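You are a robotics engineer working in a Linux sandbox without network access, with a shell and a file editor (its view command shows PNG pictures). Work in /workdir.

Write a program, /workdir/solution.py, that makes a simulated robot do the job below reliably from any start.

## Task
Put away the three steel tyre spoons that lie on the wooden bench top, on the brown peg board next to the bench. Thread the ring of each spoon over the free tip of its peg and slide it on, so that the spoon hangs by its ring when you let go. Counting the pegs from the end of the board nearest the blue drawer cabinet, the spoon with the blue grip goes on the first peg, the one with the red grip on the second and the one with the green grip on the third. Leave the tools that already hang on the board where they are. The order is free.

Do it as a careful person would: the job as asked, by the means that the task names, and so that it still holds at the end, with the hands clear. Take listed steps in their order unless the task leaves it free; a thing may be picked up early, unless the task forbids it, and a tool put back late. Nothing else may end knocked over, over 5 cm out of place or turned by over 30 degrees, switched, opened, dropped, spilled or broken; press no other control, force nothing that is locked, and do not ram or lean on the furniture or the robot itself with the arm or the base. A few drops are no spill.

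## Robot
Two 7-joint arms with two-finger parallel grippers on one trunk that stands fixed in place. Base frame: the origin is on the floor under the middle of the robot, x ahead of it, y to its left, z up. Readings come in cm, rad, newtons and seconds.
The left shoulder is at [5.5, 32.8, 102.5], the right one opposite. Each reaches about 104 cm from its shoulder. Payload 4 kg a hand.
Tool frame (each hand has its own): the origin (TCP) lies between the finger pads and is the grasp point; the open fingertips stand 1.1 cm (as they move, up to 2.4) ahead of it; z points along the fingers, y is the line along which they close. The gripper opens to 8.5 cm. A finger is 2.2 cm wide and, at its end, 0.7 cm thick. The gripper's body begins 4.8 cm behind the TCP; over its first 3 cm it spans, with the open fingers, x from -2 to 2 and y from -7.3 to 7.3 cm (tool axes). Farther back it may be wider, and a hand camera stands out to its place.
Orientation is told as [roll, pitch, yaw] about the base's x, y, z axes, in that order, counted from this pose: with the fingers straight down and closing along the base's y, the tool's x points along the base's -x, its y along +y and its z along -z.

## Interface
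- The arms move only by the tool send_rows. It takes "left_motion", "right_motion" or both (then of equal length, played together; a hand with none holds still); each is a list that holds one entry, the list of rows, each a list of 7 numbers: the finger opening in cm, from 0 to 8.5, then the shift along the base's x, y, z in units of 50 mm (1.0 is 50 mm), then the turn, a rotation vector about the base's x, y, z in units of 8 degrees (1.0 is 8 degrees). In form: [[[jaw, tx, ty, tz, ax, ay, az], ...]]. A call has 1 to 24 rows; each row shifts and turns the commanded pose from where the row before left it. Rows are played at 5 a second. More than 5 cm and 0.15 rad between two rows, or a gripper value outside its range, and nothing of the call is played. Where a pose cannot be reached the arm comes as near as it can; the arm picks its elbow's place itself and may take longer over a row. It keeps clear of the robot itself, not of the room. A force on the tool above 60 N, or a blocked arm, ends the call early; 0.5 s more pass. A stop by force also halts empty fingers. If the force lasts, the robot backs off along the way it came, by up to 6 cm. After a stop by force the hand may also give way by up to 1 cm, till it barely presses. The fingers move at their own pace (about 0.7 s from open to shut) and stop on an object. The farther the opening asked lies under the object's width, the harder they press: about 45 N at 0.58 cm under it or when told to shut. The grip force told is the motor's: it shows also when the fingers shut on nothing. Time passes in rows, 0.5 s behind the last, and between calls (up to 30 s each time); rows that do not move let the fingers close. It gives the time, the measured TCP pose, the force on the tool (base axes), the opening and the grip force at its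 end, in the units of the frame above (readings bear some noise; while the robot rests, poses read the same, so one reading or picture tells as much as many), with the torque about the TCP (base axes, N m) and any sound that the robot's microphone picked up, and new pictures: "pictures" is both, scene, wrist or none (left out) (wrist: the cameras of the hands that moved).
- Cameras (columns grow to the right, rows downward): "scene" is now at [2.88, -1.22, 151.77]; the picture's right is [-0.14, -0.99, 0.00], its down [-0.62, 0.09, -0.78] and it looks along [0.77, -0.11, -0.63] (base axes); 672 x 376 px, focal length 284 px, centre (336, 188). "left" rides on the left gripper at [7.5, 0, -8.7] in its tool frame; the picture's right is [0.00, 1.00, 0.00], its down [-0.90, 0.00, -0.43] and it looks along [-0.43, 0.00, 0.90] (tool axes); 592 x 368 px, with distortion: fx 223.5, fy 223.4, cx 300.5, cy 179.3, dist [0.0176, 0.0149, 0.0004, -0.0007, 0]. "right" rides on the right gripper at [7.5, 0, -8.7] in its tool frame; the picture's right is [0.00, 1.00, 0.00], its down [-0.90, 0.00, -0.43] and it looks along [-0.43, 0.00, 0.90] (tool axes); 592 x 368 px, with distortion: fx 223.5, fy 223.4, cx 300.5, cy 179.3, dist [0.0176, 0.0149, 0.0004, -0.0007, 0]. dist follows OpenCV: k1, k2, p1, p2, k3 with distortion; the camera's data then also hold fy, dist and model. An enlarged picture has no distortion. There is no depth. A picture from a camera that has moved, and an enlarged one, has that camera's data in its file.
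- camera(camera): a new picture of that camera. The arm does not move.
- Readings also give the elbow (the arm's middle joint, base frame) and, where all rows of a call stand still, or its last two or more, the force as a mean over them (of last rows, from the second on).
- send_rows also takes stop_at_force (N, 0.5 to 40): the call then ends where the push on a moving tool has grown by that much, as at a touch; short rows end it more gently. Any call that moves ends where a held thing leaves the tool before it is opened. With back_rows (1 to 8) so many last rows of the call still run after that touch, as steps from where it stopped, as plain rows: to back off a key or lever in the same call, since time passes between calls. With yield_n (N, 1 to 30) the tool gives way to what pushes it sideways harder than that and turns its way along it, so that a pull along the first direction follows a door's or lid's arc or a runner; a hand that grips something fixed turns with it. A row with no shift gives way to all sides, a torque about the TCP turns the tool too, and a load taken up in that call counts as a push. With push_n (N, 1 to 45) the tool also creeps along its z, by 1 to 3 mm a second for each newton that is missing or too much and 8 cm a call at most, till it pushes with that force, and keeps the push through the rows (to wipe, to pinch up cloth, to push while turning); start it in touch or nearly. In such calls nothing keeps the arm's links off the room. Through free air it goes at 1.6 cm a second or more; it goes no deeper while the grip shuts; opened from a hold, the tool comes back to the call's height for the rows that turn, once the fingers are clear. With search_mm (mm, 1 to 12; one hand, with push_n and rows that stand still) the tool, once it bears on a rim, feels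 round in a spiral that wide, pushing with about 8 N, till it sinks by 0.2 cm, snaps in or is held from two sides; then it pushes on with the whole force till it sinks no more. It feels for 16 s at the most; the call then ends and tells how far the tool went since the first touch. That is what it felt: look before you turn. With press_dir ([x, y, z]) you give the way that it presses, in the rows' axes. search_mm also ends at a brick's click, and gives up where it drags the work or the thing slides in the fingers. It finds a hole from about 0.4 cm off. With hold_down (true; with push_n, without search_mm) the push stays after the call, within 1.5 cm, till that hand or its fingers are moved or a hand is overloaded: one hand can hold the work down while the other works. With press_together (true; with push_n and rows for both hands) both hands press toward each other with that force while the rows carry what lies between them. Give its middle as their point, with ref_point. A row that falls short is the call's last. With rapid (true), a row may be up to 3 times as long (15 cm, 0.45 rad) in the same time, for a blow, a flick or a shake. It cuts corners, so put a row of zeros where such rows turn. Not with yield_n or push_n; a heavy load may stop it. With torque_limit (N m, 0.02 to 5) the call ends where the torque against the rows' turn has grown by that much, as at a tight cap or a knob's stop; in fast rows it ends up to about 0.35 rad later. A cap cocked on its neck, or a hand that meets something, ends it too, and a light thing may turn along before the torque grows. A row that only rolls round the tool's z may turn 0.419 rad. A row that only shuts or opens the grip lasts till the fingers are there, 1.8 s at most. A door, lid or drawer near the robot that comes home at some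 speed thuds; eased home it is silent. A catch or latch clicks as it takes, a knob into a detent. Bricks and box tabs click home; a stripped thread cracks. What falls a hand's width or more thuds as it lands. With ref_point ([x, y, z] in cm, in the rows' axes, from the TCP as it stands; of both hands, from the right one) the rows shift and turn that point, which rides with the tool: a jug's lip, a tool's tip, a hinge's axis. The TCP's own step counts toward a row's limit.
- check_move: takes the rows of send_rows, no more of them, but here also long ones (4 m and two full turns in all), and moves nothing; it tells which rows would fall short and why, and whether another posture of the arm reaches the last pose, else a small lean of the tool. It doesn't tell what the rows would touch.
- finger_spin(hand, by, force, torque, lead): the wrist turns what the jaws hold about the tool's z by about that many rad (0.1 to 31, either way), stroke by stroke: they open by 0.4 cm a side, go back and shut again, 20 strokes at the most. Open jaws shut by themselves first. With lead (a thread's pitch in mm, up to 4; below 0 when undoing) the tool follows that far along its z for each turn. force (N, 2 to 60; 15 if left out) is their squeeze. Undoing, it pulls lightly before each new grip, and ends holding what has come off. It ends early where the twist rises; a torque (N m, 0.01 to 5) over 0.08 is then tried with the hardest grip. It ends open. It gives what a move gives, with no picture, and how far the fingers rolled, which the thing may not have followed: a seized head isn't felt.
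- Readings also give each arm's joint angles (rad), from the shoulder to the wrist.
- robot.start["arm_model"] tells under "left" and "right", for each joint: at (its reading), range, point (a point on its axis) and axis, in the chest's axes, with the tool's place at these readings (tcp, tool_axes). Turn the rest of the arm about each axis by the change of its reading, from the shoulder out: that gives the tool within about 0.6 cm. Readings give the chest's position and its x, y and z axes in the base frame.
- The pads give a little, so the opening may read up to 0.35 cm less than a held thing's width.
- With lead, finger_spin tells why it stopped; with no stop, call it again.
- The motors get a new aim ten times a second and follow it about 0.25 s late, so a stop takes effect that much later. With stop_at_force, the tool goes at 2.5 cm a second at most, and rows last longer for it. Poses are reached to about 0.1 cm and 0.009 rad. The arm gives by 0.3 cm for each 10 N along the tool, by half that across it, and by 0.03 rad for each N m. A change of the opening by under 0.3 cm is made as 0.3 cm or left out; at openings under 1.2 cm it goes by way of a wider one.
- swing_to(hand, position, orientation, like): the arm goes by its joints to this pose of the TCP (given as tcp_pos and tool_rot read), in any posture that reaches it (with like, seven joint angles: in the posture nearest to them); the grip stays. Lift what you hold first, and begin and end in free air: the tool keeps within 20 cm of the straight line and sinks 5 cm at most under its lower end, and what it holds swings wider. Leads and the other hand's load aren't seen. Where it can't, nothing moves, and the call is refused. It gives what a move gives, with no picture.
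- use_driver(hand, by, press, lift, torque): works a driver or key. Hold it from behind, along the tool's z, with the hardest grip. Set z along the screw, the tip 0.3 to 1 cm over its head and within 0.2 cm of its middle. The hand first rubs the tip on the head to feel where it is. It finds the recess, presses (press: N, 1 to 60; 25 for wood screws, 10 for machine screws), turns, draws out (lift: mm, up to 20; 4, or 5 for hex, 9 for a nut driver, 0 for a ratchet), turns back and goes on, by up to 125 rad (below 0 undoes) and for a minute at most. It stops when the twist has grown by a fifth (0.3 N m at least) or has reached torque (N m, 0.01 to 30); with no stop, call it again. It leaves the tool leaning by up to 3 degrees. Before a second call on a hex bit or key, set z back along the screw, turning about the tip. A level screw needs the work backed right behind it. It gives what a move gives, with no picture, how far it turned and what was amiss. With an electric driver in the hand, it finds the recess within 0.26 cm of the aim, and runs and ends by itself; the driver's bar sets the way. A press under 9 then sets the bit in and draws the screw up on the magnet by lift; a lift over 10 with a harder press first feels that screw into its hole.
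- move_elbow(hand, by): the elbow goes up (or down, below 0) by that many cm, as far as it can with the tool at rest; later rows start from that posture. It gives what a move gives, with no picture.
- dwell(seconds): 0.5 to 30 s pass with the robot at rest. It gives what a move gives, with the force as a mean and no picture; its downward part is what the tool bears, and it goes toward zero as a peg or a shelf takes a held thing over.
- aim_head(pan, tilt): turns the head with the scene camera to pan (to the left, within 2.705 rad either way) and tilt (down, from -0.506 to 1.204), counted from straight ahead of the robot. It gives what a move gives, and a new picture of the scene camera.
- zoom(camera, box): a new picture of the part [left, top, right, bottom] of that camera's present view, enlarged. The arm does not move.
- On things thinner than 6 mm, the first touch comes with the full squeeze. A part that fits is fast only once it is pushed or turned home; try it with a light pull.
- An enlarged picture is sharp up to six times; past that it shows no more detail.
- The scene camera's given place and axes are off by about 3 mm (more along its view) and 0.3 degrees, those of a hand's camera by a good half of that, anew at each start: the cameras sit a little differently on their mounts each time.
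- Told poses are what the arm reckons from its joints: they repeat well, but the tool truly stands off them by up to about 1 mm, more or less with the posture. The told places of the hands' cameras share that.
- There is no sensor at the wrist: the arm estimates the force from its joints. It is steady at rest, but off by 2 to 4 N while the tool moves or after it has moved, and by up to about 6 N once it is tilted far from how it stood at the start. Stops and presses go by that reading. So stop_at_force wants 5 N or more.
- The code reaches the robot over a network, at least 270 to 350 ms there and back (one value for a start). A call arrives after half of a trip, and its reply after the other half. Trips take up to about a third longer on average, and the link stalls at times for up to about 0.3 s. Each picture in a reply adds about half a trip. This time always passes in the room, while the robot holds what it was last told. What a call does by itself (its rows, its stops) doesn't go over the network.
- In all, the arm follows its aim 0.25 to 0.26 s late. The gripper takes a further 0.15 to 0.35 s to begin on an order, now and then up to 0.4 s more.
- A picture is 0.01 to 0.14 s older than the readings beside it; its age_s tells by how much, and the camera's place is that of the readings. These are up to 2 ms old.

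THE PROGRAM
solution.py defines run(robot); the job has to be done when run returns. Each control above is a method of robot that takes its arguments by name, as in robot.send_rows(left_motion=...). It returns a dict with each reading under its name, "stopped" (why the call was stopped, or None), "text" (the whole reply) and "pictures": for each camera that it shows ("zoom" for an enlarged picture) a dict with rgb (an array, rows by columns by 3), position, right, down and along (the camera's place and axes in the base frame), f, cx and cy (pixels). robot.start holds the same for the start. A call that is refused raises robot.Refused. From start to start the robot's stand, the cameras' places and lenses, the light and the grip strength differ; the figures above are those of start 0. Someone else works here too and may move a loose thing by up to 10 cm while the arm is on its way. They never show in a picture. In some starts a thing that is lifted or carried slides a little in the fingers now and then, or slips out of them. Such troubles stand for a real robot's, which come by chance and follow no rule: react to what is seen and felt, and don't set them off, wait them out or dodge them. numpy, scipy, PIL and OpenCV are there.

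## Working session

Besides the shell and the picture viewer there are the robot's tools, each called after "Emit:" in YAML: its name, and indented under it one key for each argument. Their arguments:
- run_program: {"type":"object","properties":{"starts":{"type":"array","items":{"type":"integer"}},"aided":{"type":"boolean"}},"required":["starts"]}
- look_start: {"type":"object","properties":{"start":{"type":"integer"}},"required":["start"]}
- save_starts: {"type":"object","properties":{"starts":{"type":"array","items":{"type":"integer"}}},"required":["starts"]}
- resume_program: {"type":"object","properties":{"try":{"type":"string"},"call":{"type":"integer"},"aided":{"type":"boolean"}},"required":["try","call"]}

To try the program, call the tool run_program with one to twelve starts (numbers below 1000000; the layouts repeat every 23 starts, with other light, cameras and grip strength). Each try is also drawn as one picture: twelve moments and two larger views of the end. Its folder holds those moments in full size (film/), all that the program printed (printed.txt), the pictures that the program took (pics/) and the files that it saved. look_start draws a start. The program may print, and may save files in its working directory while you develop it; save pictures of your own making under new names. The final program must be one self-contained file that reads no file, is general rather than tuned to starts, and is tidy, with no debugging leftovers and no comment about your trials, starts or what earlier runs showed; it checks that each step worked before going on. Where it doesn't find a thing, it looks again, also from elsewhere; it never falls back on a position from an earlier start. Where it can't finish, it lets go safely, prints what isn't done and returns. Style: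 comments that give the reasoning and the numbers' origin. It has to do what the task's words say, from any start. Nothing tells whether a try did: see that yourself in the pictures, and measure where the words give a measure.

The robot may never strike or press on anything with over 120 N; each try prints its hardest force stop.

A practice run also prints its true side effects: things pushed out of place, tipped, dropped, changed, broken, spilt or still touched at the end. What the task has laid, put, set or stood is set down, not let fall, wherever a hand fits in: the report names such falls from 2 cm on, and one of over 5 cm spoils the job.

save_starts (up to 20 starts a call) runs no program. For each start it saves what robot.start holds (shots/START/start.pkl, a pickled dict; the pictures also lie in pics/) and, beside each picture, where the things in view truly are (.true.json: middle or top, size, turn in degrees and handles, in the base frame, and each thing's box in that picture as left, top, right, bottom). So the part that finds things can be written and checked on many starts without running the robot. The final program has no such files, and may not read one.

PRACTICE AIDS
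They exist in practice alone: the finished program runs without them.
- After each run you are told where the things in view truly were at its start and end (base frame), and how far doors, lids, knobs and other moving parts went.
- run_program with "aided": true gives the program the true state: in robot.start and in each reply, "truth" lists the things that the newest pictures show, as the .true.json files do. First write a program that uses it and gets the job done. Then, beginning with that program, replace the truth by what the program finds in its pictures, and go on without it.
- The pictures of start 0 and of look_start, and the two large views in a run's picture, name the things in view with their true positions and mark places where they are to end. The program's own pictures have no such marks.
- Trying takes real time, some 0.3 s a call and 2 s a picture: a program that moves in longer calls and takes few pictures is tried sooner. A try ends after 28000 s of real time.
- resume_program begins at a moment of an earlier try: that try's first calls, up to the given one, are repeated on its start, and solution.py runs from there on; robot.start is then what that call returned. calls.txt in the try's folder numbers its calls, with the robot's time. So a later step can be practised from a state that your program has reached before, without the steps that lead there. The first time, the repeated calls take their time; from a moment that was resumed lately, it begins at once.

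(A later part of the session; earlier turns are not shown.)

Emit:
run_program:
  starts: [104,233,358,471,589,612,747,866,1529,2688,31415,654321]

```text
start 104: the program ran to its end; ended at 276 s after 131 calls; force stops 0; side effects: none; picture: runs/027_start104/film.png
truly, at the start (base frame, cm): kart tyre spoon middle [33.0, -3.1, 86.5], turned 0.0 degrees; third peg top [80.9, -59.1, 138.3], turned -90.0 degrees; kart tyre spoon middle [40.9, 17.0, 86.5], turned 90.0 degrees; second peg top [80.9, -50.5, 138.3], turned -90.0 degrees; kart tyre spoon middle [48.6, -8.0, 86.5], turned 90.0 degrees; first peg top [80.9, -41.9, 138.3], turned -90.0 degrees; shop rag middle [40.8, 35.2, 86.1], its own corners [[50.7, 24.8, 86.1], [51.3, 44.5, 86.1], [31.4, 45.2, 86.1], [30.8, 25.5, 86.1]], 100% lying open; black valve cap drawer middle [75.3, 40.0, 114.5], slid to 0.0 (shut 0.0, open 14.0); green valve cap drawer middle [75.3, 26.5, 114.5], slid to 0.0 (shut 0.0, open 14.0); seventy millimetre extension drawer middle [75.3, 40.0, 106.0], slid to -0.0 (shut 0.0, open 14.0); snap-in stem drawer middle [75.3, 26.5, 106.0], slid to 0.0 (shut 0.0, open 14.0); chrome bolt drawer middle [75.3, 40.0, 97.5], slid to 0.0 (shut 0.0, open 14.0); black bolt drawer middle [75.3, 26.5, 97.5], slid to 0.0 (shut 0.0, open 14.0); fifty millimetre extension drawer middle [75.3, -14.0, 114.5], slid to 0.0 (shut 0.0, open 14.0); silver valve cap drawer middle [75.3, 13.0, 114.5], slid to 0.0 (shut 0.0, open 14.0); black nut drawer middle [75.3, -14.0, 106.0], slid to 0.0 (shut 0.0, open 14.0)
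truly, at the end (base frame, cm): kart tyre spoon middle [81.2, -59.1, 123.4], turned 90.0 degrees; third peg top [80.9, -59.1, 138.3], turned -90.0 degrees; kart tyre spoon middle [81.1, -50.5, 127.1], turned 90.0 degrees; second peg top [80.9, -50.5, 138.3], turned -90.0 degrees; kart tyre spoon middle [81.2, -41.9, 125.9], turned 90.0 degrees; first peg top [80.9, -41.9, 138.3], turned -90.0 degrees; shop rag middle [40.8, 35.2, 86.1], its own corners [[50.7, 24.8, 86.1], [51.3, 44.5, 86.1], [31.4, 45.2, 86.1], [30.8, 25.5, 86.1]], 100% lying open; hub ring middle [38.0, 74.7, 86.5], turned -90.0 degrees; fifty millimetre extension drawer middle [75.3, -14.0, 114.5], slid to 0.0 (shut 0.0, open 14.0); hub nut spanner middle [81.5, -67.7, 122.3], turned -90.0 degrees; black nut drawer middle [75.3, -14.0, 106.0], slid to 0.0 (shut 0.0, open 14.0)
truly, parts that move: black valve cap drawer slides from 0 (shut) to 140 (open) mm: 0 at the start, 0 to 0 on the way, 0 at the end; green valve cap drawer slides from 0 (shut) to 140 (open) mm: 0 at the start, 0 to 0 on the way, 0 at the end; seventy millimetre extension drawer slides from 0 (shut) to 140 (open) mm: -0 at the start, -0 to -0 on the way, -0 at the end; snap-in stem drawer slides from 0 (shut) to 140 (open) mm: 0 at the start, 0 to 0 on the way, 0 at the end; chrome bolt drawer slides from 0 (shut) to 140 (open) mm: 0 at the start, 0 to 0 on the way, 0 at the end; black bolt drawer slides from 0 (shut) to 140 (open) mm: 0 at the start, 0 to 0 on the way, 0 at the end; fifty millimetre extension drawer slides from 0 (shut) to 140 (open) mm: 0 at the start, 0 to 0 on the way, 0 at the end; silver valve cap drawer slides from 0 (shut) to 140 (open) mm: 0 at the start, 0 to 0 on the way, 0 at the end
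The blue spoon hangs on peg 1.
The red spoon hangs on peg 2.
The green spoon hangs on peg 3.

start 233: the program ran to its end; ended at 289 s after 139 calls; force stops 0; side effects: none; picture: runs/027_start233/film.png
truly, at the start (base frame, cm): kart tyre spoon middle [33.0, -3.1, 86.5], turned 0.0 degrees; kart tyre spoon middle [40.9, 17.0, 86.5], turned 90.0 degrees; second peg top [80.9, -50.5, 138.3], turned -90.0 degrees; kart tyre spoon middle [48.6, -8.0, 86.5], turned 90.0 degrees; first peg top [80.9, -41.9, 138.3], turned -90.0 degrees; shop rag middle [40.8, 35.2, 86.1], its own corners [[50.7, 24.8, 86.1], [51.3, 44.5, 86.1], [31.4, 45.2, 86.1], [30.8, 25.5, 86.1]], 100% lying open; black valve cap drawer middle [75.3, 40.0, 114.5], slid to 0.0 (shut 0.0, open 14.0); green valve cap drawer middle [75.3, 26.5, 114.5], slid to 0.0 (shut 0.0, open 14.0); seventy millimetre extension drawer middle [75.3, 40.0, 106.0], slid to -0.0 (shut 0.0, open 14.0); snap-in stem drawer middle [75.3, 26.5, 106.0], slid to 0.0 (shut 0.0, open 14.0); chrome bolt drawer middle [75.3, 40.0, 97.5], slid to 0.0 (shut 0.0, open 14.0); black bolt drawer middle [75.3, 26.5, 97.5], slid to 0.0 (shut 0.0, open 14.0); fifty millimetre extension drawer middle [75.3, -14.0, 114.5], slid to -0.0 (shut 0.0, open 14.0); silver valve cap drawer middle [75.3, 13.0, 114.5], slid to 0.0 (shut 0.0, open 14.0); black nut drawer middle [75.3, -14.0, 106.0], slid to 0.0 (shut 0.0, open 14.0); clamp-in stem drawer middle [75.3, 13.0, 106.0], slid to 0.0 (shut 0.0, open 14.0)
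truly, at the end (base frame, cm): kart tyre spoon middle [81.0, -59.1, 123.4], turned 90.0 degrees; third peg top [80.9, -59.1, 138.3], turned -90.0 degrees; kart tyre spoon middle [81.0, -50.5, 127.1], turned 90.0 degrees; second peg top [80.9, -50.5, 138.3], turned -90.0 degrees; kart tyre spoon middle [81.1, -41.9, 125.9], turned 90.0 degrees; first peg top [80.9, -41.9, 138.3], turned -90.0 degrees; shop rag middle [40.8, 35.2, 86.1], its own corners [[50.7, 24.8, 86.1], [51.3, 44.5, 86.1], [31.4, 45.2, 86.1], [30.8, 25.5, 86.1]], 100% lying open; hub ring middle [38.0, 74.7, 86.5], turned -90.0 degrees; fifty millimetre extension drawer middle [75.3, -14.0, 114.5], slid to -0.0 (shut 0.0, open 14.0); hub nut spanner middle [81.5, -67.7, 122.3], turned -90.0 degrees; black nut drawer middle [75.3, -14.0, 106.0], slid to 0.0 (shut 0.0, open 14.0)
truly, parts that move: black valve cap drawer slides from 0 (shut) to 140 (open) mm: 0 at the start, 0 to 0 on the way, 0 at the end; green valve cap drawer slides from 0 (shut) to 140 (open) mm: 0 at the start, 0 to 0 on the way, 0 at the end; seventy millimetre extension drawer slides from 0 (shut) to 140 (open) mm: -0 at the start, -0 to -0 on the way, -0 at the end; snap-in stem drawer slides from 0 (shut) to 140 (open) mm: 0 at the start, 0 to 0 on the way, 0 at the end; chrome bolt drawer slides from 0 (shut) to 140 (open) mm: 0 at the start, 0 to 0 on the way, 0 at the end; black bolt drawer slides from 0 (shut) to 140 (open) mm: 0 at the start, 0 to 0 on the way, 0 at the end; fifty millimetre extension drawer slides from 0 (shut) to 140 (open) mm: -0 at the start, -0 to -0 on the way, -0 at the end; silver valve cap drawer slides from 0 (shut) to 140 (open) mm: 0 at the start, 0 to 0 on the way, 0 at the end
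blue spoon: it no longer lies where it did
The blue spoon hangs on peg 1.
The red spoon hangs on peg 2.
The green spoon hangs on peg 3.

start 358: the program ran to its end; ended at 274 s after 130 calls; force stops 0; side effects: none; picture: runs/027_start358/film.png
truly, at the start (base frame, cm): kart tyre spoon middle [28.0, 1.9, 86.5], turned 0.0 degrees; third peg top [75.9, -54.1, 138.3], turned -90.0 degrees; kart tyre spoon middle [35.9, 22.0, 86.5], turned 90.0 degrees; second peg top [75.9, -45.5, 138.3], turned -90.0 degrees; kart tyre spoon middle [43.6, -3.0, 86.5], turned 90.0 degrees; first peg top [75.9, -36.9, 138.3], turned -90.0 degrees; shop rag middle [35.8, 40.2, 86.1], its own corners [[45.7, 29.8, 86.1], [46.3, 49.5, 86.1], [26.4, 50.2, 86.1], [25.8, 30.5, 86.1]], 100% lying open; green valve cap drawer middle [70.3, 31.5, 114.5], slid to 0.0 (shut 0.0, open 14.0); snap-in stem drawer middle [70.3, 31.5, 106.0], slid to 0.0 (shut 0.0, open 14.0); black valve cap drawer middle [70.3, 45.0, 114.5], slid to 0.0 (shut 0.0, open 14.0); seventy millimetre extension drawer middle [70.3, 45.0, 106.0], slid to 0.0 (shut 0.0, open 14.0); black bolt drawer middle [70.3, 31.5, 97.5], slid to 0.0 (shut 0.0, open 14.0); silver valve cap drawer middle [70.3, 18.0, 114.5], slid to 0.0 (shut 0.0, open 14.0); clamp-in stem drawer middle [70.3, 18.0, 106.0], slid to 0.0 (shut 0.0, open 14.0); wheel bolt middle [69.8, 45.4, 97.8], turned -90.0 degrees; chrome bolt drawer middle [70.3, 45.0, 97.5], slid to 0.0 (shut 0.0, open 14.0)
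truly, at the end (base frame, cm): kart tyre spoon middle [76.1, -54.1, 123.4], turned 90.0 degrees; third peg top [75.9, -54.1, 138.3], turned -90.0 degrees; kart tyre spoon middle [76.1, -45.5, 127.1], turned 90.0 degrees; second peg top [75.9, -45.5, 138.3], turned -90.0 degrees; kart tyre spoon middle [76.1, -36.9, 125.9], turned 90.0 degrees; first peg top [75.9, -36.9, 138.3], turned -90.0 degrees; shop rag middle [35.8, 40.2, 86.1], its own corners [[45.7, 29.8, 86.1], [46.3, 49.5, 86.1], [26.4, 50.2, 86.1], [25.8, 30.5, 86.1]], 100% lying open; hub nut spanner middle [76.5, -62.7, 122.3], turned -90.0 degrees; hub ring middle [33.0, 79.7, 86.5], turned -90.0 degrees; fifty millimetre extension drawer middle [70.3, -9.0, 114.5], slid to -0.0 (shut 0.0, open 14.0); black valve cap drawer middle [70.3, 45.0, 114.5], slid to 0.0 (shut 0.0, open 14.0)
truly, parts that move: green valve cap drawer slides from 0 (shut) to 140 (open) mm: 0 at the start, 0 to 0 on the way, 0 at the end; snap-in stem drawer slides from 0 (shut) to 140 (open) mm: 0 at the start, 0 to 0 on the way, 0 at the end; black valve cap drawer slides from 0 (shut) to 140 (open) mm: 0 at the start, 0 to 0 on the way, 0 at the end; seventy millimetre extension drawer slides from 0 (shut) to 140 (open) mm: 0 at the start, 0 to 0 on the way, 0 at the end; black bolt drawer slides from 0 (shut) to 140 (open) mm: 0 at the start, 0 to 0 on the way, 0 at the end; silver valve cap drawer slides from 0 (shut) to 140 (open) mm: 0 at the start, 0 to 0 on the way, 0 at the end; clamp-in stem drawer slides from 0 (shut) to 140 (open) mm: 0 at the start, 0 to 0 on the way, 0 at the end; chrome bolt drawer slides from 0 (shut) to 140 (open) mm: 0 at the start, 0 to 0 on the way, 0 at the end
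The blue spoon hangs on peg 1.
The red spoon hangs on peg 2.
The green spoon hangs on peg 3.

start 471: the program ran to its end; ended at 269 s after 130 calls; force stops 0; side effects: none; picture: runs/027_start471/film.png
truly, at the start (base frame, cm): kart tyre spoon middle [33.0, 1.9, 86.5], turned 0.0 degrees; third peg top [80.9, -54.1, 138.3], turned -90.0 degrees; kart tyre spoon middle [40.9, 22.0, 86.5], turned 90.0 degrees; second peg top [80.9, -45.5, 138.3], turned -90.0 degrees; kart tyre spoon middle [48.6, -3.0, 86.5], turned 90.0 degrees; first peg top [80.9, -36.9, 138.3], turned -90.0 degrees; shop rag middle [40.8, 40.2, 86.1], its own corners [[50.7, 29.8, 86.1], [51.3, 49.5, 86.1], [31.4, 50.2, 86.1], [30.8, 30.5, 86.1]], 100% lying open; green valve cap drawer middle [75.3, 31.5, 114.5], slid to 0.0 (shut 0.0, open 14.0); snap-in stem drawer middle [75.3, 31.5, 106.0], slid to 0.0 (shut 0.0, open 14.0); black valve cap drawer middle [75.3, 45.0, 114.5], slid to 0.0 (shut 0.0, open 14.0); seventy millimetre extension drawer middle [75.3, 45.0, 106.0], slid to 0.0 (shut 0.0, open 14.0); black bolt drawer middle [75.3, 31.5, 97.5], slid to 0.0 (shut 0.0, open 14.0); silver valve cap drawer middle [75.3, 18.0, 114.5], slid to 0.0 (shut 0.0, open 14.0); clamp-in stem drawer middle [75.3, 18.0, 106.0], slid to 0.0 (shut 0.0, open 14.0); chrome bolt drawer middle [75.3, 45.0, 97.5], slid to 0.0 (shut 0.0, open 14.0); spare stud drawer middle [75.3, 18.0, 97.5], slid to 0.0 (shut 0.0, open 14.0)
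truly, at the end (base frame, cm): kart tyre spoon middle [81.1, -54.1, 123.4], turned 90.0 degrees; third peg top [80.9, -54.1, 138.3], turned -90.0 degrees; kart tyre spoon middle [81.0, -45.5, 127.1], turned 90.0 degrees; second peg top [80.9, -45.5, 138.3], turned -90.0 degrees; kart tyre spoon middle [81.0, -36.9, 125.9], turned 90.0 degrees; first peg top [80.9, -36.9, 138.3], turned -90.0 degrees; shop rag middle [40.8, 40.2, 86.1], its own corners [[50.7, 29.8, 86.1], [51.3, 49.5, 86.1], [31.4, 50.2, 86.1], [30.8, 30.5, 86.1]], 100% lying open; hub nut spanner middle [81.5, -62.7, 122.3], turned -90.0 degrees; hub ring middle [38.0, 79.7, 86.5], turned -90.0 degrees; fifty millimetre extension drawer middle [75.3, -9.0, 114.5], slid to -0.0 (shut 0.0, open 14.0)
truly, parts that move: green valve cap drawer slides from 0 (shut) to 140 (open) mm: 0 at the start, 0 to 0 on the way, 0 at the end; snap-in stem drawer slides from 0 (shut) to 140 (open) mm: 0 at the start, 0 to 0 on the way, 0 at the end; black valve cap drawer slides from 0 (shut) to 140 (open) mm: 0 at the start, 0 to 0 on the way, 0 at the end; seventy millimetre extension drawer slides from 0 (shut) to 140 (open) mm: 0 at the start, 0 to 0 on the way, 0 at the end; black bolt drawer slides from 0 (shut) to 140 (open) mm: 0 at the start, 0 to 0 on the way, 0 at the end; silver valve cap drawer slides from 0 (shut) to 140 (open) mm: 0 at the start, 0 to 0 on the way, 0 at the end; clamp-in stem drawer slides from 0 (shut) to 140 (open) mm: 0 at the start, 0 to 0 on the way, 0 at the end; chrome bolt drawer slides from 0 (shut) to 140 (open) mm: 0 at the start, 0 to 0 on the way, 0 at the end
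The blue spoon hangs on peg 1.
The red spoon hangs on peg 2.
The green spoon hangs on peg 3.

start 589: the program ran to its end; ended at 467 s after 224 calls; force stops 0; side effects: none; picture: runs/027_start589/film.png
truly, at the start (base frame, cm): kart tyre spoon middle [33.0, 1.9, 86.5], turned 0.0 degrees; third peg top [80.9, -54.1, 138.3], turned -90.0 degrees; kart tyre spoon middle [40.9, 22.0, 86.5], turned 90.0 degrees; second peg top [80.9, -45.5, 138.3], turned -90.0 degrees; kart tyre spoon middle [48.6, -3.0, 86.5], turned 90.0 degrees; first peg top [80.9, -36.9, 138.3], turned -90.0 degrees; shop rag middle [40.8, 40.2, 86.1], its own corners [[50.7, 29.8, 86.1], [51.3, 49.5, 86.1], [31.4, 50.2, 86.1], [30.8, 30.5, 86.1]], 100% lying open; green valve cap drawer middle [75.3, 31.5, 114.5], slid to 0.0 (shut 0.0, open 14.0); snap-in stem drawer middle [75.3, 31.5, 106.0], slid to 0.0 (shut 0.0, open 14.0); black valve cap drawer middle [75.3, 45.0, 114.5], slid to 0.0 (shut 0.0, open 14.0); seventy millimetre extension drawer middle [75.3, 45.0, 106.0], slid to -0.0 (shut 0.0, open 14.0); black bolt drawer middle [75.3, 31.5, 97.5], slid to 0.0 (shut 0.0, open 14.0); silver valve cap drawer middle [75.3, 18.0, 114.5], slid to 0.0 (shut 0.0, open 14.0); clamp-in stem drawer middle [75.3, 18.0, 106.0], slid to 0.0 (shut 0.0, open 14.0); chrome bolt drawer middle [75.3, 45.0, 97.5], slid to 0.0 (shut 0.0, open 14.0); spare stud drawer middle [75.3, 18.0, 97.5], slid to 0.0 (shut 0.0, open 14.0)
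truly, at the end (base frame, cm): kart tyre spoon middle [81.2, -54.1, 123.4], turned 90.0 degrees; third peg top [80.9, -54.1, 138.3], turned -90.0 degrees; kart tyre spoon middle [81.2, -45.5, 127.1], turned 90.0 degrees; second peg top [80.9, -45.5, 138.3], turned -90.0 degrees; kart tyre spoon middle [81.1, -36.9, 125.9], turned 90.0 degrees; first peg top [80.9, -36.9, 138.3], turned -90.0 degrees; shop rag middle [40.8, 40.2, 86.1], its own corners [[50.7, 29.8, 86.1], [51.3, 49.5, 86.1], [31.4, 50.2, 86.1], [30.8, 30.5, 86.1]], 100% lying open; hub nut spanner middle [81.5, -62.7, 122.3], turned -90.0 degrees; hub ring middle [38.0, 79.7, 86.5], turned -90.0 degrees; fifty millimetre extension drawer middle [75.3, -9.0, 114.5], slid to 0.0 (shut 0.0, open 14.0)
truly, parts that move: green valve cap drawer slides from 0 (shut) to 140 (open) mm: 0 at the start, 0 to 0 on the way, 0 at the end; snap-in stem drawer slides from 0 (shut) to 140 (open) mm: 0 at the start, 0 to 0 on the way, 0 at the end; black valve cap drawer slides from 0 (shut) to 140 (open) mm: 0 at the start, 0 to 0 on the way, 0 at the end; seventy millimetre extension drawer slides from 0 (shut) to 140 (open) mm: -0 at the start, -0 to -0 on the way, -0 at the end; black bolt drawer slides from 0 (shut) to 140 (open) mm: 0 at the start, 0 to 0 on the way, 0 at the end; silver valve cap drawer slides from 0 (shut) to 140 (open) mm: 0 at the start, 0 to 0 on the way, 0 at the end; clamp-in stem drawer slides from 0 (shut) to 140 (open) mm: 0 at the start, 0 to 0 on the way, 0 at the end; chrome bolt drawer slides from 0 (shut) to 140 (open) mm: 0 at the start, 0 to 0 on the way, 0 at the end
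blue spoon: a move was stopped (stopped in row 8 (right hand): the held thing left the tool; the commanded pose is now the measured one)
blue spoon: its grip no longer shows between the pads
While clearing the right hand: a move was stopped (stopped in row 7 (right hand): the held thing left the tool; the commanded pose is now the measured one)
blue spoon: a move was stopped (stopped in row 8 (left hand): the held thing left the tool; the commanded pose is now the measured one)
green spoon: its grip no longer shows between the pads
The blue spoon hangs on peg 1.
The red spoon hangs on peg 2.
The green spoon hangs on peg 3.

start 612: the program ran to its end; ended at 329 s after 163 calls; force stops 0; side effects: none; picture: runs/027_start612/film.png
truly, at the start (base frame, cm): kart tyre spoon middle [33.0, 1.9, 86.5], turned 0.0 degrees; third peg top [80.9, -54.1, 138.3], turned -90.0 degrees; kart tyre spoon middle [40.9, 22.0, 86.5], turned 90.0 degrees; second peg top [80.9, -45.5, 138.3], turned -90.0 degrees; kart tyre spoon middle [48.6, -3.0, 86.5], turned 90.0 degrees; first peg top [80.9, -36.9, 138.3], turned -90.0 degrees; shop rag middle [40.8, 40.2, 86.1], its own corners [[50.7, 29.8, 86.1], [51.3, 49.5, 86.1], [31.4, 50.2, 86.1], [30.8, 30.5, 86.1]], 100% lying open; green valve cap drawer middle [75.3, 31.5, 114.5], slid to 0.0 (shut 0.0, open 14.0); snap-in stem drawer middle [75.3, 31.5, 106.0], slid to 0.0 (shut 0.0, open 14.0); black valve cap drawer middle [75.3, 45.0, 114.5], slid to 0.0 (shut 0.0, open 14.0); seventy millimetre extension drawer middle [75.3, 45.0, 106.0], slid to -0.0 (shut 0.0, open 14.0); black bolt drawer middle [75.3, 31.5, 97.5], slid to 0.0 (shut 0.0, open 14.0); silver valve cap drawer middle [75.3,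 18.0, 114.5], slid to 0.0 (shut 0.0, open 14.0); clamp-in stem drawer middle [75.3, 18.0, 106.0], slid to 0.0 (shut 0.0, open 14.0); chrome bolt drawer middle [75.3, 45.0, 97.5], slid to 0.0 (shut 0.0, open 14.0); spare stud drawer middle [75.3, 18.0, 97.5], slid to 0.0 (shut 0.0, open 14.0)
truly, at the end (base frame, cm): kart tyre spoon middle [81.2, -54.1, 123.4], turned 90.0 degrees; third peg top [80.9, -54.1, 138.3], turned -90.0 degrees; kart tyre spoon middle [81.1, -45.5, 127.1], turned 91.0 degrees; second peg top [80.9, -45.5, 138.3], turned -90.0 degrees; kart tyre spoon middle [81.1, -36.9, 125.9], turned -90.0 degrees; first peg top [80.9, -36.9, 138.3], turned -90.0 degrees; shop rag middle [40.8, 40.2, 86.1], its own corners [[50.7, 29.8, 86.1], [51.3, 49.5, 86.1], [31.4, 50.2, 86.1], [30.8, 30.5, 86.1]], 100% lying open; hub nut spanner middle [81.5, -62.7, 122.3], turned -90.0 degrees; hub ring middle [38.0, 79.7, 86.5], turned -90.0 degrees; fifty millimetre extension drawer middle [75.3, -9.0, 114.5], slid to 0.0 (shut 0.0, open 14.0)
truly, parts that move: green valve cap drawer slides from 0 (shut) to 140 (open) mm: 0 at the start, 0 to 0 on the way, 0 at the end; snap-in stem drawer slides from 0 (shut) to 140 (open) mm: 0 at the start, 0 to 0 on the way, 0 at the end; black valve cap drawer slides from 0 (shut) to 140 (open) mm: 0 at the start, 0 to 0 on the way, 0 at the end; seventy millimetre extension drawer slides from 0 (shut) to 140 (open) mm: -0 at the start, -0 to -0 on the way, -0 at the end; black bolt drawer slides from 0 (shut) to 140 (open) mm: 0 at the start, 0 to 0 on the way, 0 at the end; silver valve cap drawer slides from 0 (shut) to 140 (open) mm: 0 at the start, 0 to 0 on the way, 0 at the end; clamp-in stem drawer slides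 from 0 (shut) to 140 (open) mm: 0 at the start, 0 to 0 on the way, 0 at the end; chrome bolt drawer slides from 0 (shut) to 140 (open) mm: 0 at the start, 0 to 0 on the way, 0 at the end
blue spoon: its grip no longer shows between the pads
The blue spoon hangs on peg 1.
The red spoon hangs on peg 2.
The green spoon hangs on peg 3.

start 747: the program ran to its end; ended at 321 s after 158 calls; force stops 0; side effects: none; picture: runs/027_start747/film.png
truly, at the start (base frame, cm): kart tyre spoon middle [33.0, 1.9, 86.5], turned 0.0 degrees; third peg top [80.9, -54.1, 138.3], turned -90.0 degrees; kart tyre spoon middle [40.9, 22.0, 86.5], turned 90.0 degrees; second peg top [80.9, -45.5, 138.3], turned -90.0 degrees; kart tyre spoon middle [48.6, -3.0, 86.5], turned 90.0 degrees; first peg top [80.9, -36.9, 138.3], turned -90.0 degrees; shop rag middle [40.8, 40.2, 86.1], its own corners [[50.7, 29.8, 86.1], [51.3, 49.5, 86.1], [31.4, 50.2, 86.1], [30.8, 30.5, 86.1]], 100% lying open; green valve cap drawer middle [75.3, 31.5, 114.5], slid to 0.0 (shut 0.0, open 14.0); snap-in stem drawer middle [75.3, 31.5, 106.0], slid to 0.0 (shut 0.0, open 14.0); black valve cap drawer middle [75.3, 45.0, 114.5], slid to 0.0 (shut 0.0, open 14.0); seventy millimetre extension drawer middle [75.3, 45.0, 106.0], slid to -0.0 (shut 0.0, open 14.0); black bolt drawer middle [75.3, 31.5, 97.5], slid to 0.0 (shut 0.0, open 14.0); silver valve cap drawer middle [75.3, 18.0, 114.5], slid to 0.0 (shut 0.0, open 14.0); clamp-in stem drawer middle [75.3, 18.0, 106.0], slid to 0.0 (shut 0.0, open 14.0); chrome bolt drawer middle [75.3, 45.0, 97.5], slid to 0.0 (shut 0.0, open 14.0); wheel stud middle [74.9, 17.1, 98.1], turned -83.0 degrees
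truly, at the end (base frame, cm): kart tyre spoon middle [81.1, -54.1, 123.4], turned 90.0 degrees; third peg top [80.9, -54.1, 138.3], turned -90.0 degrees; kart tyre spoon middle [81.1, -45.5, 127.1], turned 90.0 degrees; second peg top [80.9, -45.5, 138.3], turned -90.0 degrees; kart tyre spoon middle [81.1, -36.9, 125.9], turned 90.0 degrees; first peg top [80.9, -36.9, 138.3], turned -90.0 degrees; shop rag middle [40.8, 40.2, 86.1], its own corners [[50.7, 29.8, 86.1], [51.3, 49.5, 86.1], [31.4, 50.2, 86.1], [30.8, 30.5, 86.1]], 100% lying open; hub nut spanner middle [81.5, -62.7, 122.3], turned -90.0 degrees; hub ring middle [38.0, 79.7, 86.5], turned -90.0 degrees; fifty millimetre extension drawer middle [75.3, -9.0, 114.5], slid to 0.0 (shut 0.0, open 14.0)
truly, parts that move: green valve cap drawer slides from 0 (shut) to 140 (open) mm: 0 at the start, 0 to 0 on the way, 0 at the end; snap-in stem drawer slides from 0 (shut) to 140 (open) mm: 0 at the start, 0 to 0 on the way, 0 at the end; black valve cap drawer slides from 0 (shut) to 140 (open) mm: 0 at the start, 0 to 0 on the way, 0 at the end; seventy millimetre extension drawer slides from 0 (shut) to 140 (open) mm: -0 at the start, -0 to -0 on the way, -0 at the end; black bolt drawer slides from 0 (shut) to 140 (open) mm: 0 at the start, 0 to 0 on the way, 0 at the end; silver valve cap drawer slides from 0 (shut) to 140 (open) mm: 0 at the start, 0 to 0 on the way, 0 at the end; clamp-in stem drawer slides from 0 (shut) to 140 (open) mm: 0 at the start, 0 to 0 on the way, 0 at the end; chrome bolt drawer slides from 0 (shut) to 140 (open) mm: 0 at the start, 0 to 0 on the way, 0 at the end
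red spoon: it no longer lies where it did
The blue spoon hangs on peg 1.
The red spoon hangs on peg 2.
The green spoon hangs on peg 3.

start 866: the program ran to its end; ended at 497 s after 227 calls; force stops 0; side effects: none; picture: runs/027_start866/film.png
truly, at the start (base frame, cm): kart tyre spoon middle [33.0, -3.1, 86.5], turned 0.0 degrees; third peg top [80.9, -59.1, 138.3], turned -90.0 degrees; kart tyre spoon middle [40.9, 17.0, 86.5], turned 90.0 degrees; second peg top [80.9, -50.5, 138.3], turned -90.0 degrees; kart tyre spoon middle [48.6, -8.0, 86.5], turned 90.0 degrees; first peg top [80.9, -41.9, 138.3], turned -90.0 degrees; shop rag middle [40.8, 35.2, 86.1], its own corners [[50.7, 24.8, 86.1], [51.3, 44.5, 86.1], [31.4, 45.2, 86.1], [30.8, 25.5, 86.1]], 100% lying open; black valve cap drawer middle [75.3, 40.0, 114.5], slid to 0.0 (shut 0.0, open 14.0); green valve cap drawer middle [75.3, 26.5, 114.5], slid to 0.0 (shut 0.0, open 14.0); seventy millimetre extension drawer middle [75.3, 40.0, 106.0], slid to 0.0 (shut 0.0, open 14.0); snap-in stem drawer middle [75.3, 26.5, 106.0], slid to 0.0 (shut 0.0, open 14.0); chrome bolt drawer middle [75.3, 40.0, 97.5], slid to 0.0 (shut 0.0, open 14.0); black bolt drawer middle [75.3, 26.5, 97.5], slid to 0.0 (shut 0.0, open 14.0); fifty millimetre extension drawer middle [75.3, -14.0, 114.5], slid to -0.0 (shut 0.0, open 14.0); silver valve cap drawer middle [75.3, 13.0, 114.5], slid to 0.0 (shut 0.0, open 14.0); black nut drawer middle [75.3, -14.0, 106.0], slid to 0.0 (shut 0.0, open 14.0)
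truly, at the end (base frame, cm): kart tyre spoon middle [81.0, -59.1, 123.4], turned 91.0 degrees; third peg top [80.9, -59.1, 138.3], turned -90.0 degrees; kart tyre spoon middle [81.1, -50.5, 127.1], turned 90.0 degrees; second peg top [80.9, -50.5, 138.3], turned -90.0 degrees; kart tyre spoon middle [81.1, -41.9, 125.9], turned -89.0 degrees; first peg top [80.9, -41.9, 138.3], turned -90.0 degrees; shop rag middle [40.8, 35.2, 86.1], its own corners [[50.7, 24.8, 86.1], [51.3, 44.5, 86.1], [31.4, 45.2, 86.1], [30.8, 25.5, 86.1]], 100% lying open; hub ring middle [38.0, 74.7, 86.5], turned -90.0 degrees; fifty millimetre extension drawer middle [75.3, -14.0, 114.5], slid to -0.0 (shut 0.0, open 14.0); hub nut spanner middle [81.5, -67.7, 122.3], turned -90.0 degrees; black nut drawer middle [75.3, -14.0, 106.0], slid to 0.0 (shut 0.0, open 14.0)
truly, parts that move: black valve cap drawer slides from 0 (shut) to 140 (open) mm: 0 at the start, 0 to 0 on the way, 0 at the end; green valve cap drawer slides from 0 (shut) to 140 (open) mm: 0 at the start, 0 to 0 on the way, 0 at the end; seventy millimetre extension drawer slides from 0 (shut) to 140 (open) mm: 0 at the start, 0 to 0 on the way, 0 at the end; snap-in stem drawer slides from 0 (shut) to 140 (open) mm: 0 at the start, 0 to 0 on the way, 0 at the end; chrome bolt drawer slides from 0 (shut) to 140 (open) mm: 0 at the start, 0 to 0 on the way, 0 at the end; black bolt drawer slides from 0 (shut) to 140 (open) mm: 0 at the start, 0 to 0 on the way, 0 at the end; fifty millimetre extension drawer slides from 0 (shut) to 140 (open) mm: -0 at the start, -0 to -0 on the way, -0 at the end; silver valve cap drawer slides from 0 (shut) to 140 (open) mm: 0 at the start, 0 to 0 on the way, 0 at the end
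red spoon: a move was stopped (stopped in row 4 (right hand): the held thing left the tool; the commanded pose is now the measured one)
red spoon: a move was stopped (stopped in row 8 (right hand): the held thing left the tool; the commanded pose is now the measured one)
red spoon: a move was stopped (stopped in row 4 (right hand): the held thing left the tool; the commanded pose is now the measured one)
blue spoon: a move was stopped (stopped in row 13 (right hand): the held thing left the tool; the commanded pose is now the measured one)
blue spoon: its grip no longer shows between the pads
The blue spoon hangs on peg 1.
The red spoon hangs on peg 2.
The green spoon hangs on peg 3.

start 1529: the program ran to its end; ended at 666 s after 331 calls; force stops 0; side effects: none; picture: runs/027_start1529/film.png
truly, at the start (base frame, cm): kart tyre spoon middle [33.0, 1.9, 86.5], turned 0.0 degrees; third peg top [80.9, -54.1, 138.3], turned -90.0 degrees; kart tyre spoon middle [40.9, 22.0, 86.5], turned 90.0 degrees; second peg top [80.9, -45.5, 138.3], turned -90.0 degrees; kart tyre spoon middle [48.6, -3.0, 86.5], turned 90.0 degrees; first peg top [80.9, -36.9, 138.3], turned -90.0 degrees; shop rag middle [40.8, 40.2, 86.1], its own corners [[50.7, 29.8, 86.1], [51.3, 49.5, 86.1], [31.4, 50.2, 86.1], [30.8, 30.5, 86.1]], 100% lying open; green valve cap drawer middle [75.3, 31.5, 114.5], slid to 0.0 (shut 0.0, open 14.0); snap-in stem drawer middle [75.3, 31.5, 106.0], slid to 0.0 (shut 0.0, open 14.0); black valve cap drawer middle [75.3, 45.0, 114.5], slid to 0.0 (shut 0.0, open 14.0); seventy millimetre extension drawer middle [75.3, 45.0, 106.0], slid to -0.0 (shut 0.0, open 14.0); black bolt drawer middle [75.3, 31.5, 97.5], slid to 0.0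 (shut 0.0, open 14.0); silver valve cap drawer middle [75.3, 18.0, 114.5], slid to 0.0 (shut 0.0, open 14.0); clamp-in stem drawer middle [75.3, 18.0, 106.0], slid to 0.0 (shut 0.0, open 14.0); chrome bolt drawer middle [75.3, 45.0, 97.5], slid to 0.0 (shut 0.0, open 14.0); spare stud drawer middle [75.3, 18.0, 97.5], slid to 0.0 (shut 0.0, open 14.0)
truly, at the end (base frame, cm): kart tyre spoon middle [81.0, -54.1, 123.4], turned -90.0 degrees; third peg top [80.9, -54.1, 138.3], turned -90.0 degrees; kart tyre spoon middle [81.1, -45.5, 127.1], turned 90.0 degrees; second peg top [80.9, -45.5, 138.3], turned -90.0 degrees; kart tyre spoon middle [81.1, -36.9, 125.9], turned 90.0 degrees; first peg top [80.9, -36.9, 138.3], turned -90.0 degrees; shop rag middle [40.8, 40.2, 86.1], its own corners [[50.7, 29.8, 86.1], [51.3, 49.5, 86.1], [31.4, 50.2, 86.1], [30.8, 30.5, 86.1]], 100% lying open; hub nut spanner middle [81.5, -62.7, 122.3], turned -90.0 degrees; hub ring middle [38.0, 79.7, 86.5], turned -90.0 degrees; fifty millimetre extension drawer middle [75.3, -9.0, 114.5], slid to -0.0 (shut 0.0, open 14.0)
truly, parts that move: green valve cap drawer slides from 0 (shut) to 140 (open) mm: 0 at the start, 0 to 0 on the way, 0 at the end; snap-in stem drawer slides from 0 (shut) to 140 (open) mm: 0 at the start, 0 to 0 on the way, 0 at the end; black valve cap drawer slides from 0 (shut) to 140 (open) mm: 0 at the start, 0 to 0 on the way, 0 at the end; seventy millimetre extension drawer slides from 0 (shut) to 140 (open) mm: -0 at the start, -0 to -0 on the way, -0 at the end; black bolt drawer slides from 0 (shut) to 140 (open) mm: 0 at the start, 0 to 0 on the way, -0 at the end; silver valve cap drawer slides from 0 (shut) to 140 (open) mm: 0 at the start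, 0 to 0 on the way, 0 at the end; clamp-in stem drawer slides from 0 (shut) to 140 (open) mm: 0 at the start, 0 to 0 on the way, 0 at the end; chrome bolt drawer slides from 0 (shut) to 140 (open) mm: 0 at the start, 0 to 0 on the way, 0 at the end
red spoon: a move was stopped (stopped in row 8 (right hand): the held thing left the tool; the commanded pose is now the measured one)
blue spoon: its ring didn't go over the peg's tip
blue spoon: its grip no longer shows between the pads
blue spoon: a move was stopped (stopped in row 6 (right hand): the held thing left the tool; the commanded pose is now the measured one)
blue spoon: its grip no longer shows between the pads
green spoon: a move was stopped (stopped in row 17 (right hand): the held thing left the tool; the commanded pose is now the measured one)
The blue spoon hangs on peg 1.
The red spoon hangs on peg 2.
The green spoon hangs on peg 3.

start 2688: the program ran to its end; ended at 379 s after 178 calls; force stops 0; side effects: none; picture: runs/027_start2688/film.png
truly, at the start (base frame, cm): kart tyre spoon middle [28.0, 1.9, 86.5], turned 0.0 degrees; kart tyre spoon middle [35.9, 22.0, 86.5], turned 90.0 degrees; second peg top [75.9, -45.5, 138.3], turned -90.0 degrees; kart tyre spoon middle [43.6, -3.0, 86.5], turned 90.0 degrees; first peg top [75.9, -36.9, 138.3], turned -90.0 degrees; shop rag middle [35.8, 40.2, 86.1], its own corners [[45.7, 29.8, 86.1], [46.3, 49.5, 86.1], [26.4, 50.2, 86.1], [25.8, 30.5, 86.1]], 100% lying open; green valve cap drawer middle [70.3, 31.5, 114.5], slid to 0.0 (shut 0.0, open 14.0); snap-in stem drawer middle [70.3, 31.5, 106.0], slid to 0.0 (shut 0.0, open 14.0); black valve cap drawer middle [70.3, 45.0, 114.5], slid to 0.0 (shut 0.0, open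 14.0); seventy millimetre extension drawer middle [70.3, 45.0, 106.0], slid to -0.0 (shut 0.0, open 14.0); black bolt drawer middle [70.3, 31.5, 97.5], slid to 0.0 (shut 0.0, open 14.0); silver valve cap drawer middle [70.3, 18.0, 114.5], slid to 0.0 (shut 0.0, open 14.0); clamp-in stem drawer middle [70.3, 18.0, 106.0], slid to 0.0 (shut 0.0, open 14.0); wheel bolt middle [69.8, 45.4, 97.8], turned -90.0 degrees; chrome bolt drawer middle [70.3, 45.0, 97.5], slid to 0.0 (shut 0.0, open 14.0); wheel stud middle [69.9, 17.1, 98.1], turned -83.0 degrees
truly, at the end (base frame, cm): kart tyre spoon middle [76.0, -54.1, 123.4], turned 89.0 degrees; third peg top [75.9, -54.1, 138.3], turned -90.0 degrees; kart tyre spoon middle [76.1, -45.5, 127.1], turned 90.0 degrees; second peg top [75.9, -45.5, 138.3], turned -90.0 degrees; kart tyre spoon middle [76.1, -36.9, 125.9], turned 90.0 degrees; first peg top [75.9, -36.9, 138.3], turned -90.0 degrees; shop rag middle [35.8, 40.2, 86.1], its own corners [[45.7, 29.8, 86.1], [46.3, 49.5, 86.1], [26.4, 50.2, 86.1], [25.8, 30.5, 86.1]], 100% lying open; hub nut spanner middle [76.5, -62.7, 122.3], turned -90.0 degrees; hub ring middle [33.0, 79.7, 86.5], turned -90.0 degrees; fifty millimetre extension drawer middle [70.3, -9.0, 114.5], slid to 0.0 (shut 0.0, open 14.0); black valve cap drawer middle [70.3, 45.0, 114.5], slid to 0.0 (shut 0.0, open 14.0)
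truly, parts that move: green valve cap drawer slides from 0 (shut) to 140 (open) mm: 0 at the start, 0 to 0 on the way, 0 at the end; snap-in stem drawer slides from 0 (shut) to 140 (open) mm: 0 at the start, 0 to 0 on the way, 0 at the end; black valve cap drawer slides from 0 (shut) to 140 (open) mm: 0 at the start, 0 to 0 on the way, 0 at the end; seventy millimetre extension drawer slides from 0 (shut) to 140 (open) mm: -0 at the start, -0 to -0 on the way, -0 at the end; black bolt drawer slides from 0 (shut) to 140 (open) mm: 0 at the start, 0 to 0 on the way, 0 at the end; silver valve cap drawer slides from 0 (shut) to 140 (open) mm: 0 at the start, 0 to 0 on the way, 0 at the end; clamp-in stem drawer slides from 0 (shut) to 140 (open) mm: 0 at the start, 0 to 0 on the way, 0 at the end; chrome bolt drawer slides from 0 (shut) to 140 (open) mm: 0 at the start, 0 to 0 on the way, 0 at the end
green spoon: a move was stopped (stopped in row 4 (right hand): the held thing left the tool; the commanded pose is now the measured one)
green spoon: its grip no longer shows between the pads
The blue spoon hangs on peg 1.
The red spoon hangs on peg 2.
The green spoon hangs on peg 3.

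start 31415: the program ran to its end; ended at 431 s after 209 calls; force stops 0; side effects: none; picture: runs/027_start31415/film.png
truly, at the start (base frame, cm): kart tyre spoon middle [28.0, 1.9, 86.5], turned 0.0 degrees; third peg top [75.9, -54.1, 138.3], turned -90.0 degrees; kart tyre spoon middle [35.9, 22.0, 86.5], turned 90.0 degrees; second peg top [75.9, -45.5, 138.3], turned -90.0 degrees; kart tyre spoon middle [43.6, -3.0, 86.5], turned 90.0 degrees; first peg top [75.9, -36.9, 138.3], turned -90.0 degrees; shop rag middle [35.8, 40.2, 86.1], its own corners [[45.7, 29.8, 86.1], [46.3, 49.5, 86.1], [26.4, 50.2, 86.1], [25.8, 30.5, 86.1]], 100% lying open; green valve cap drawer middle [70.3, 31.5, 114.5], slid to 0.0 (shut 0.0, open 14.0); snap-in stem drawer middle [70.3, 31.5, 106.0], slid to 0.0 (shut 0.0, open 14.0); black valve cap drawer middle [70.3, 45.0, 114.5], slid to 0.0 (shut 0.0, open 14.0); seventy millimetre extension drawer middle [70.3, 45.0, 106.0], slid to -0.0 (shut 0.0, open 14.0); wheel bolt middle [69.8, 32.2, 97.8], turned -104.0 degrees; black bolt drawer middle [70.3, 31.5, 97.5], slid to 0.0 (shut 0.0, open 14.0); silver valve cap drawer middle [70.3, 18.0, 114.5], slid to 0.0 (shut 0.0, open 14.0); clamp-in stem drawer middle [70.3, 18.0, 106.0], slid to 0.0 (shut 0.0, open 14.0); wheel bolt middle [69.8, 45.4, 97.8], turned -90.0 degrees
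truly, at the end (base frame, cm): kart tyre spoon middle [75.9, -54.1, 123.4], turned 90.0 degrees; third peg top [75.9, -54.1, 138.3], turned -90.0 degrees; kart tyre spoon middle [76.1, -45.5, 127.1], turned 90.0 degrees; second peg top [75.9, -45.5, 138.3], turned -90.0 degrees; kart tyre spoon middle [76.1, -36.9, 125.9], turned 89.0 degrees; first peg top [75.9, -36.9, 138.3], turned -90.0 degrees; shop rag middle [35.8, 40.2, 86.1], its own corners [[45.7, 29.8, 86.1], [46.3, 49.5, 86.1], [26.4, 50.2, 86.1], [25.8, 30.5, 86.1]], 100% lying open; hub nut spanner middle [76.5, -62.7, 122.3], turned -90.0 degrees; hub ring middle [33.0, 79.7, 86.5], turned -90.0 degrees; fifty millimetre extension drawer middle [70.3, -9.0, 114.5], slid to -0.0 (shut 0.0, open 14.0); black valve cap drawer middle [70.3, 45.0, 114.5], slid to 0.0 (shut 0.0, open 14.0)
truly, parts that move: green valve cap drawer slides from 0 (shut) to 140 (open) mm: 0 at the start, 0 to 0 on the way, 0 at the end; snap-in stem drawer slides from 0 (shut) to 140 (open) mm: 0 at the start, 0 to 0 on the way, 0 at the end; black valve cap drawer slides from 0 (shut) to 140 (open) mm: 0 at the start, 0 to 0 on the way, 0 at the end; seventy millimetre extension drawer slides from 0 (shut) to 140 (open) mm: -0 at the start, -0 to -0 on the way, -0 at the end; black bolt drawer slides from 0 (shut) to 140 (open) mm: 0 at the start, 0 to 0 on the way, 0 at the end; silver valve cap drawer slides from 0 (shut) to 140 (open) mm: 0 at the start, 0 to 0 on the way, 0 at the end; clamp-in stem drawer slides from 0 (shut) to 140 (open) mm: 0 at the start, 0 to 0 on the way, 0 at the end; fifty millimetre extension drawer slides from 0 (shut) to 140 (open) mm: -0 at the start, -0 to -0 on the way, -0 at the end
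red spoon: a move was stopped (stopped in row 6 (right hand): the held thing left the tool; the commanded pose is now the measured one)
red spoon: a move was stopped (stopped in row 5 (right hand): the held thing left the tool; the commanded pose is now the measured one)
red spoon: a move was stopped (stopped in row 7 (right hand): the held thing left the tool; the commanded pose is now the measured one)
red spoon: its grip no longer shows between the pads
The blue spoon hangs on peg 1.
The red spoon hangs on peg 2.
The green spoon hangs on peg 3.

start 654321: the program ran to its end; ended at 271 s after 130 calls; force stops 0; side effects: none; picture: runs/027_start654321/film.png
truly, at the start (base frame, cm): kart tyre spoon middle [33.0, 1.9, 86.5], turned 0.0 degrees; third peg top [80.9, -54.1, 138.3], turned -90.0 degrees; kart tyre spoon middle [40.9, 22.0, 86.5], turned 90.0 degrees; second peg top [80.9, -45.5, 138.3], turned -90.0 degrees; kart tyre spoon middle [48.6, -3.0, 86.5], turned 90.0 degrees; first peg top [80.9, -36.9, 138.3], turned -90.0 degrees; shop rag middle [40.8, 40.2, 86.1], its own corners [[50.7, 29.8, 86.1], [51.3, 49.5, 86.1], [31.4, 50.2, 86.1], [30.8, 30.5, 86.1]], 100% lying open; green valve cap drawer middle [75.3, 31.5, 114.5], slid to 0.0 (shut 0.0, open 14.0); snap-in stem drawer middle [75.3, 31.5, 106.0], slid to 0.0 (shut 0.0, open 14.0); black valve cap drawer middle [75.3, 45.0, 114.5], slid to 0.0 (shut 0.0, open 14.0); seventy millimetre extension drawer middle [75.3, 45.0, 106.0], slid to -0.0 (shut 0.0, open 14.0); black bolt drawer middle [75.3, 31.5, 97.5], slid to 0.0 (shut 0.0, open 14.0); silver valve cap drawer middle [75.3, 18.0, 114.5], slid to 0.0 (shut 0.0, open 14.0); clamp-in stem drawer middle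 [75.3, 18.0, 106.0], slid to 0.0 (shut 0.0, open 14.0); chrome bolt drawer middle [75.3, 45.0, 97.5], slid to 0.0 (shut 0.0, open 14.0); wheel stud middle [74.9, 17.1, 98.1], turned -83.0 degrees
truly, at the end (base frame, cm): kart tyre spoon middle [81.1, -54.1, 123.4], turned 90.0 degrees; third peg top [80.9, -54.1, 138.3], turned -90.0 degrees; kart tyre spoon middle [81.1, -45.5, 127.1], turned 90.0 degrees; second peg top [80.9, -45.5, 138.3], turned -90.0 degrees; kart tyre spoon middle [81.2, -36.9, 125.9], turned 90.0 degrees; first peg top [80.9, -36.9, 138.3], turned -90.0 degrees; shop rag middle [40.8, 40.2, 86.1], its own corners [[50.7, 29.8, 86.1], [51.3, 49.5, 86.1], [31.4, 50.2, 86.1], [30.8, 30.5, 86.1]], 100% lying open; hub nut spanner middle [81.5, -62.7, 122.3], turned -90.0 degrees; hub ring middle [38.0, 79.7, 86.5], turned -90.0 degrees; fifty millimetre extension drawer middle [75.3, -9.0, 114.5], slid to -0.0 (shut 0.0, open 14.0)
truly, parts that move: green valve cap drawer slides from 0 (shut) to 140 (open) mm: 0 at the start, 0 to 0 on the way, 0 at the end; snap-in stem drawer slides from 0 (shut) to 140 (open) mm: 0 at the start, 0 to 0 on the way, 0 at the end; black valve cap drawer slides from 0 (shut) to 140 (open) mm: 0 at the start, 0 to 0 on the way, 0 at the end; seventy millimetre extension drawer slides from 0 (shut) to 140 (open) mm: -0 at the start, -0 to -0 on the way, -0 at the end; black bolt drawer slides from 0 (shut) to 140 (open) mm: 0 at the start, 0 to 0 on the way, 0 at the end; silver valve cap drawer slides from 0 (shut) to 140 (open) mm: 0 at the start, 0 to 0 on the way, 0 at the end; clamp-in stem drawer slides from 0 (shut) to 140 (open) mm: 0 at the start, 0 to 0 on the way, 0 at the end; chrome bolt drawer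 slides from 0 (shut) to 140 (open) mm: 0 at the start, 0 to 0 on the way, 0 at the end
The blue spoon hangs on peg 1.
The red spoon hangs on peg 2.
The green spoon hangs on peg 3.
```

```bash
cd /workdir
ls runs/027_start104/film; python3 - <<'EOF'
import cv2, numpy as np, glob
S=[104,233,358,471,589,612,747,866,1529,2688,31415,654321]
ims=[]
for s in S:
    f=cv2.imread(f'runs/027_start{s}/film.png')
    im=cv2.resize(f[600:,640:],(480,300)); cv2.putText(im,str(s),(5,290),0,0.8,(0,255,255),2); ims.append(im)
cv2.imwrite('/tmp/end.png',np.vstack([np.hstack(ims[i:i+4]) for i in (0,4,8)]))
ims=[]
for s in S:
    fs=sorted(glob.glob(f'runs/027_start{s}/pics/*_right.png'))
    im=cv2.resize(cv2.imread(fs[-1]),(480,300)); cv2.putText(im,str(s),(5,290),0,0.8,(0,255,255),2); ims.append(im)
cv2.imwrite('/tmp/last.png',np.vstack([np.hstack(ims[i:i+4]) for i in (0,4,8)]))
EOF
ls runs/027_start1529/pics | grep png | tr '\n' ' '
```

```text
00_0s.png
01_19s.png
02_32s.png
03_51s.png
04_62s.png
05_85s.png
06_113s.png
07_132s.png
08_158s.png
09_187s.png
10_235s.png
11_276s.png
000_left.png 000_right.png 000_scene.png 006_scene.png 007_zoom.png 008_scene.png 009_zoom.png 010_scene.png 011_zoom.png 012_scene.png 016_right.png 018_right.png 020_right.png 023_right.png 025_right.png 028_right.png 030_right.png 032_right.png 035_scene.png 036_zoom.png 040_right.png 044_right.png 049_right.png 058_scene.png 059_zoom.png 062_right.png 065_right.png 069_right.png 077_right.png 081_right.png 083_right.png 086_right.png 089_right.png 094_right.png 096_scene.png 097_zoom.png 101_right.png 103_right.png 108_right.png 115_right.png 119_right.png 121_right.png 123_right.png 125_right.png 126_right.png 127_right.png 132_right.png 133_right.png 146_right.png 148_right.png 150_right.png 152_right.png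 155_right.png 157_right.png 159_right.png 161_right.png 163_scene.png 164_zoom.png 167_right.png 170_right.png 174_right.png 181_right.png 182_right.png 183_right.png 184_right.png 194_scene.png 195_zoom.png 197_right.png 199_right.png 203_right.png 213_scene.png 214_zoom.png 216_right.png 218_right.png 222_right.png 229_right.png 232_right.png 233_right.png 234_right.png 235_right.png 237_right.png 239_right.png 250_scene.png 251_zoom.png 253_right.png 255_right.png 259_right.png 266_right.png 269_right.png 271_right.png 273_right.png 276_right.png 281_right.png 283_scene.png 284_zoom.png 287_right.png 289_right.png 293_right.png 302_scene.png 303_zoom.png 314_scene.png 315_zoom.png 317_left.png 319_left.png 323_left.png 334_scene.png 335_zoom.png 337_right.png 339_right.png 343_right.png 348_right.png 352_right.png 354_right.png 356_right.png 359_right.png 363_right.png 366_right.png 368_right.png 370_right.png 
```

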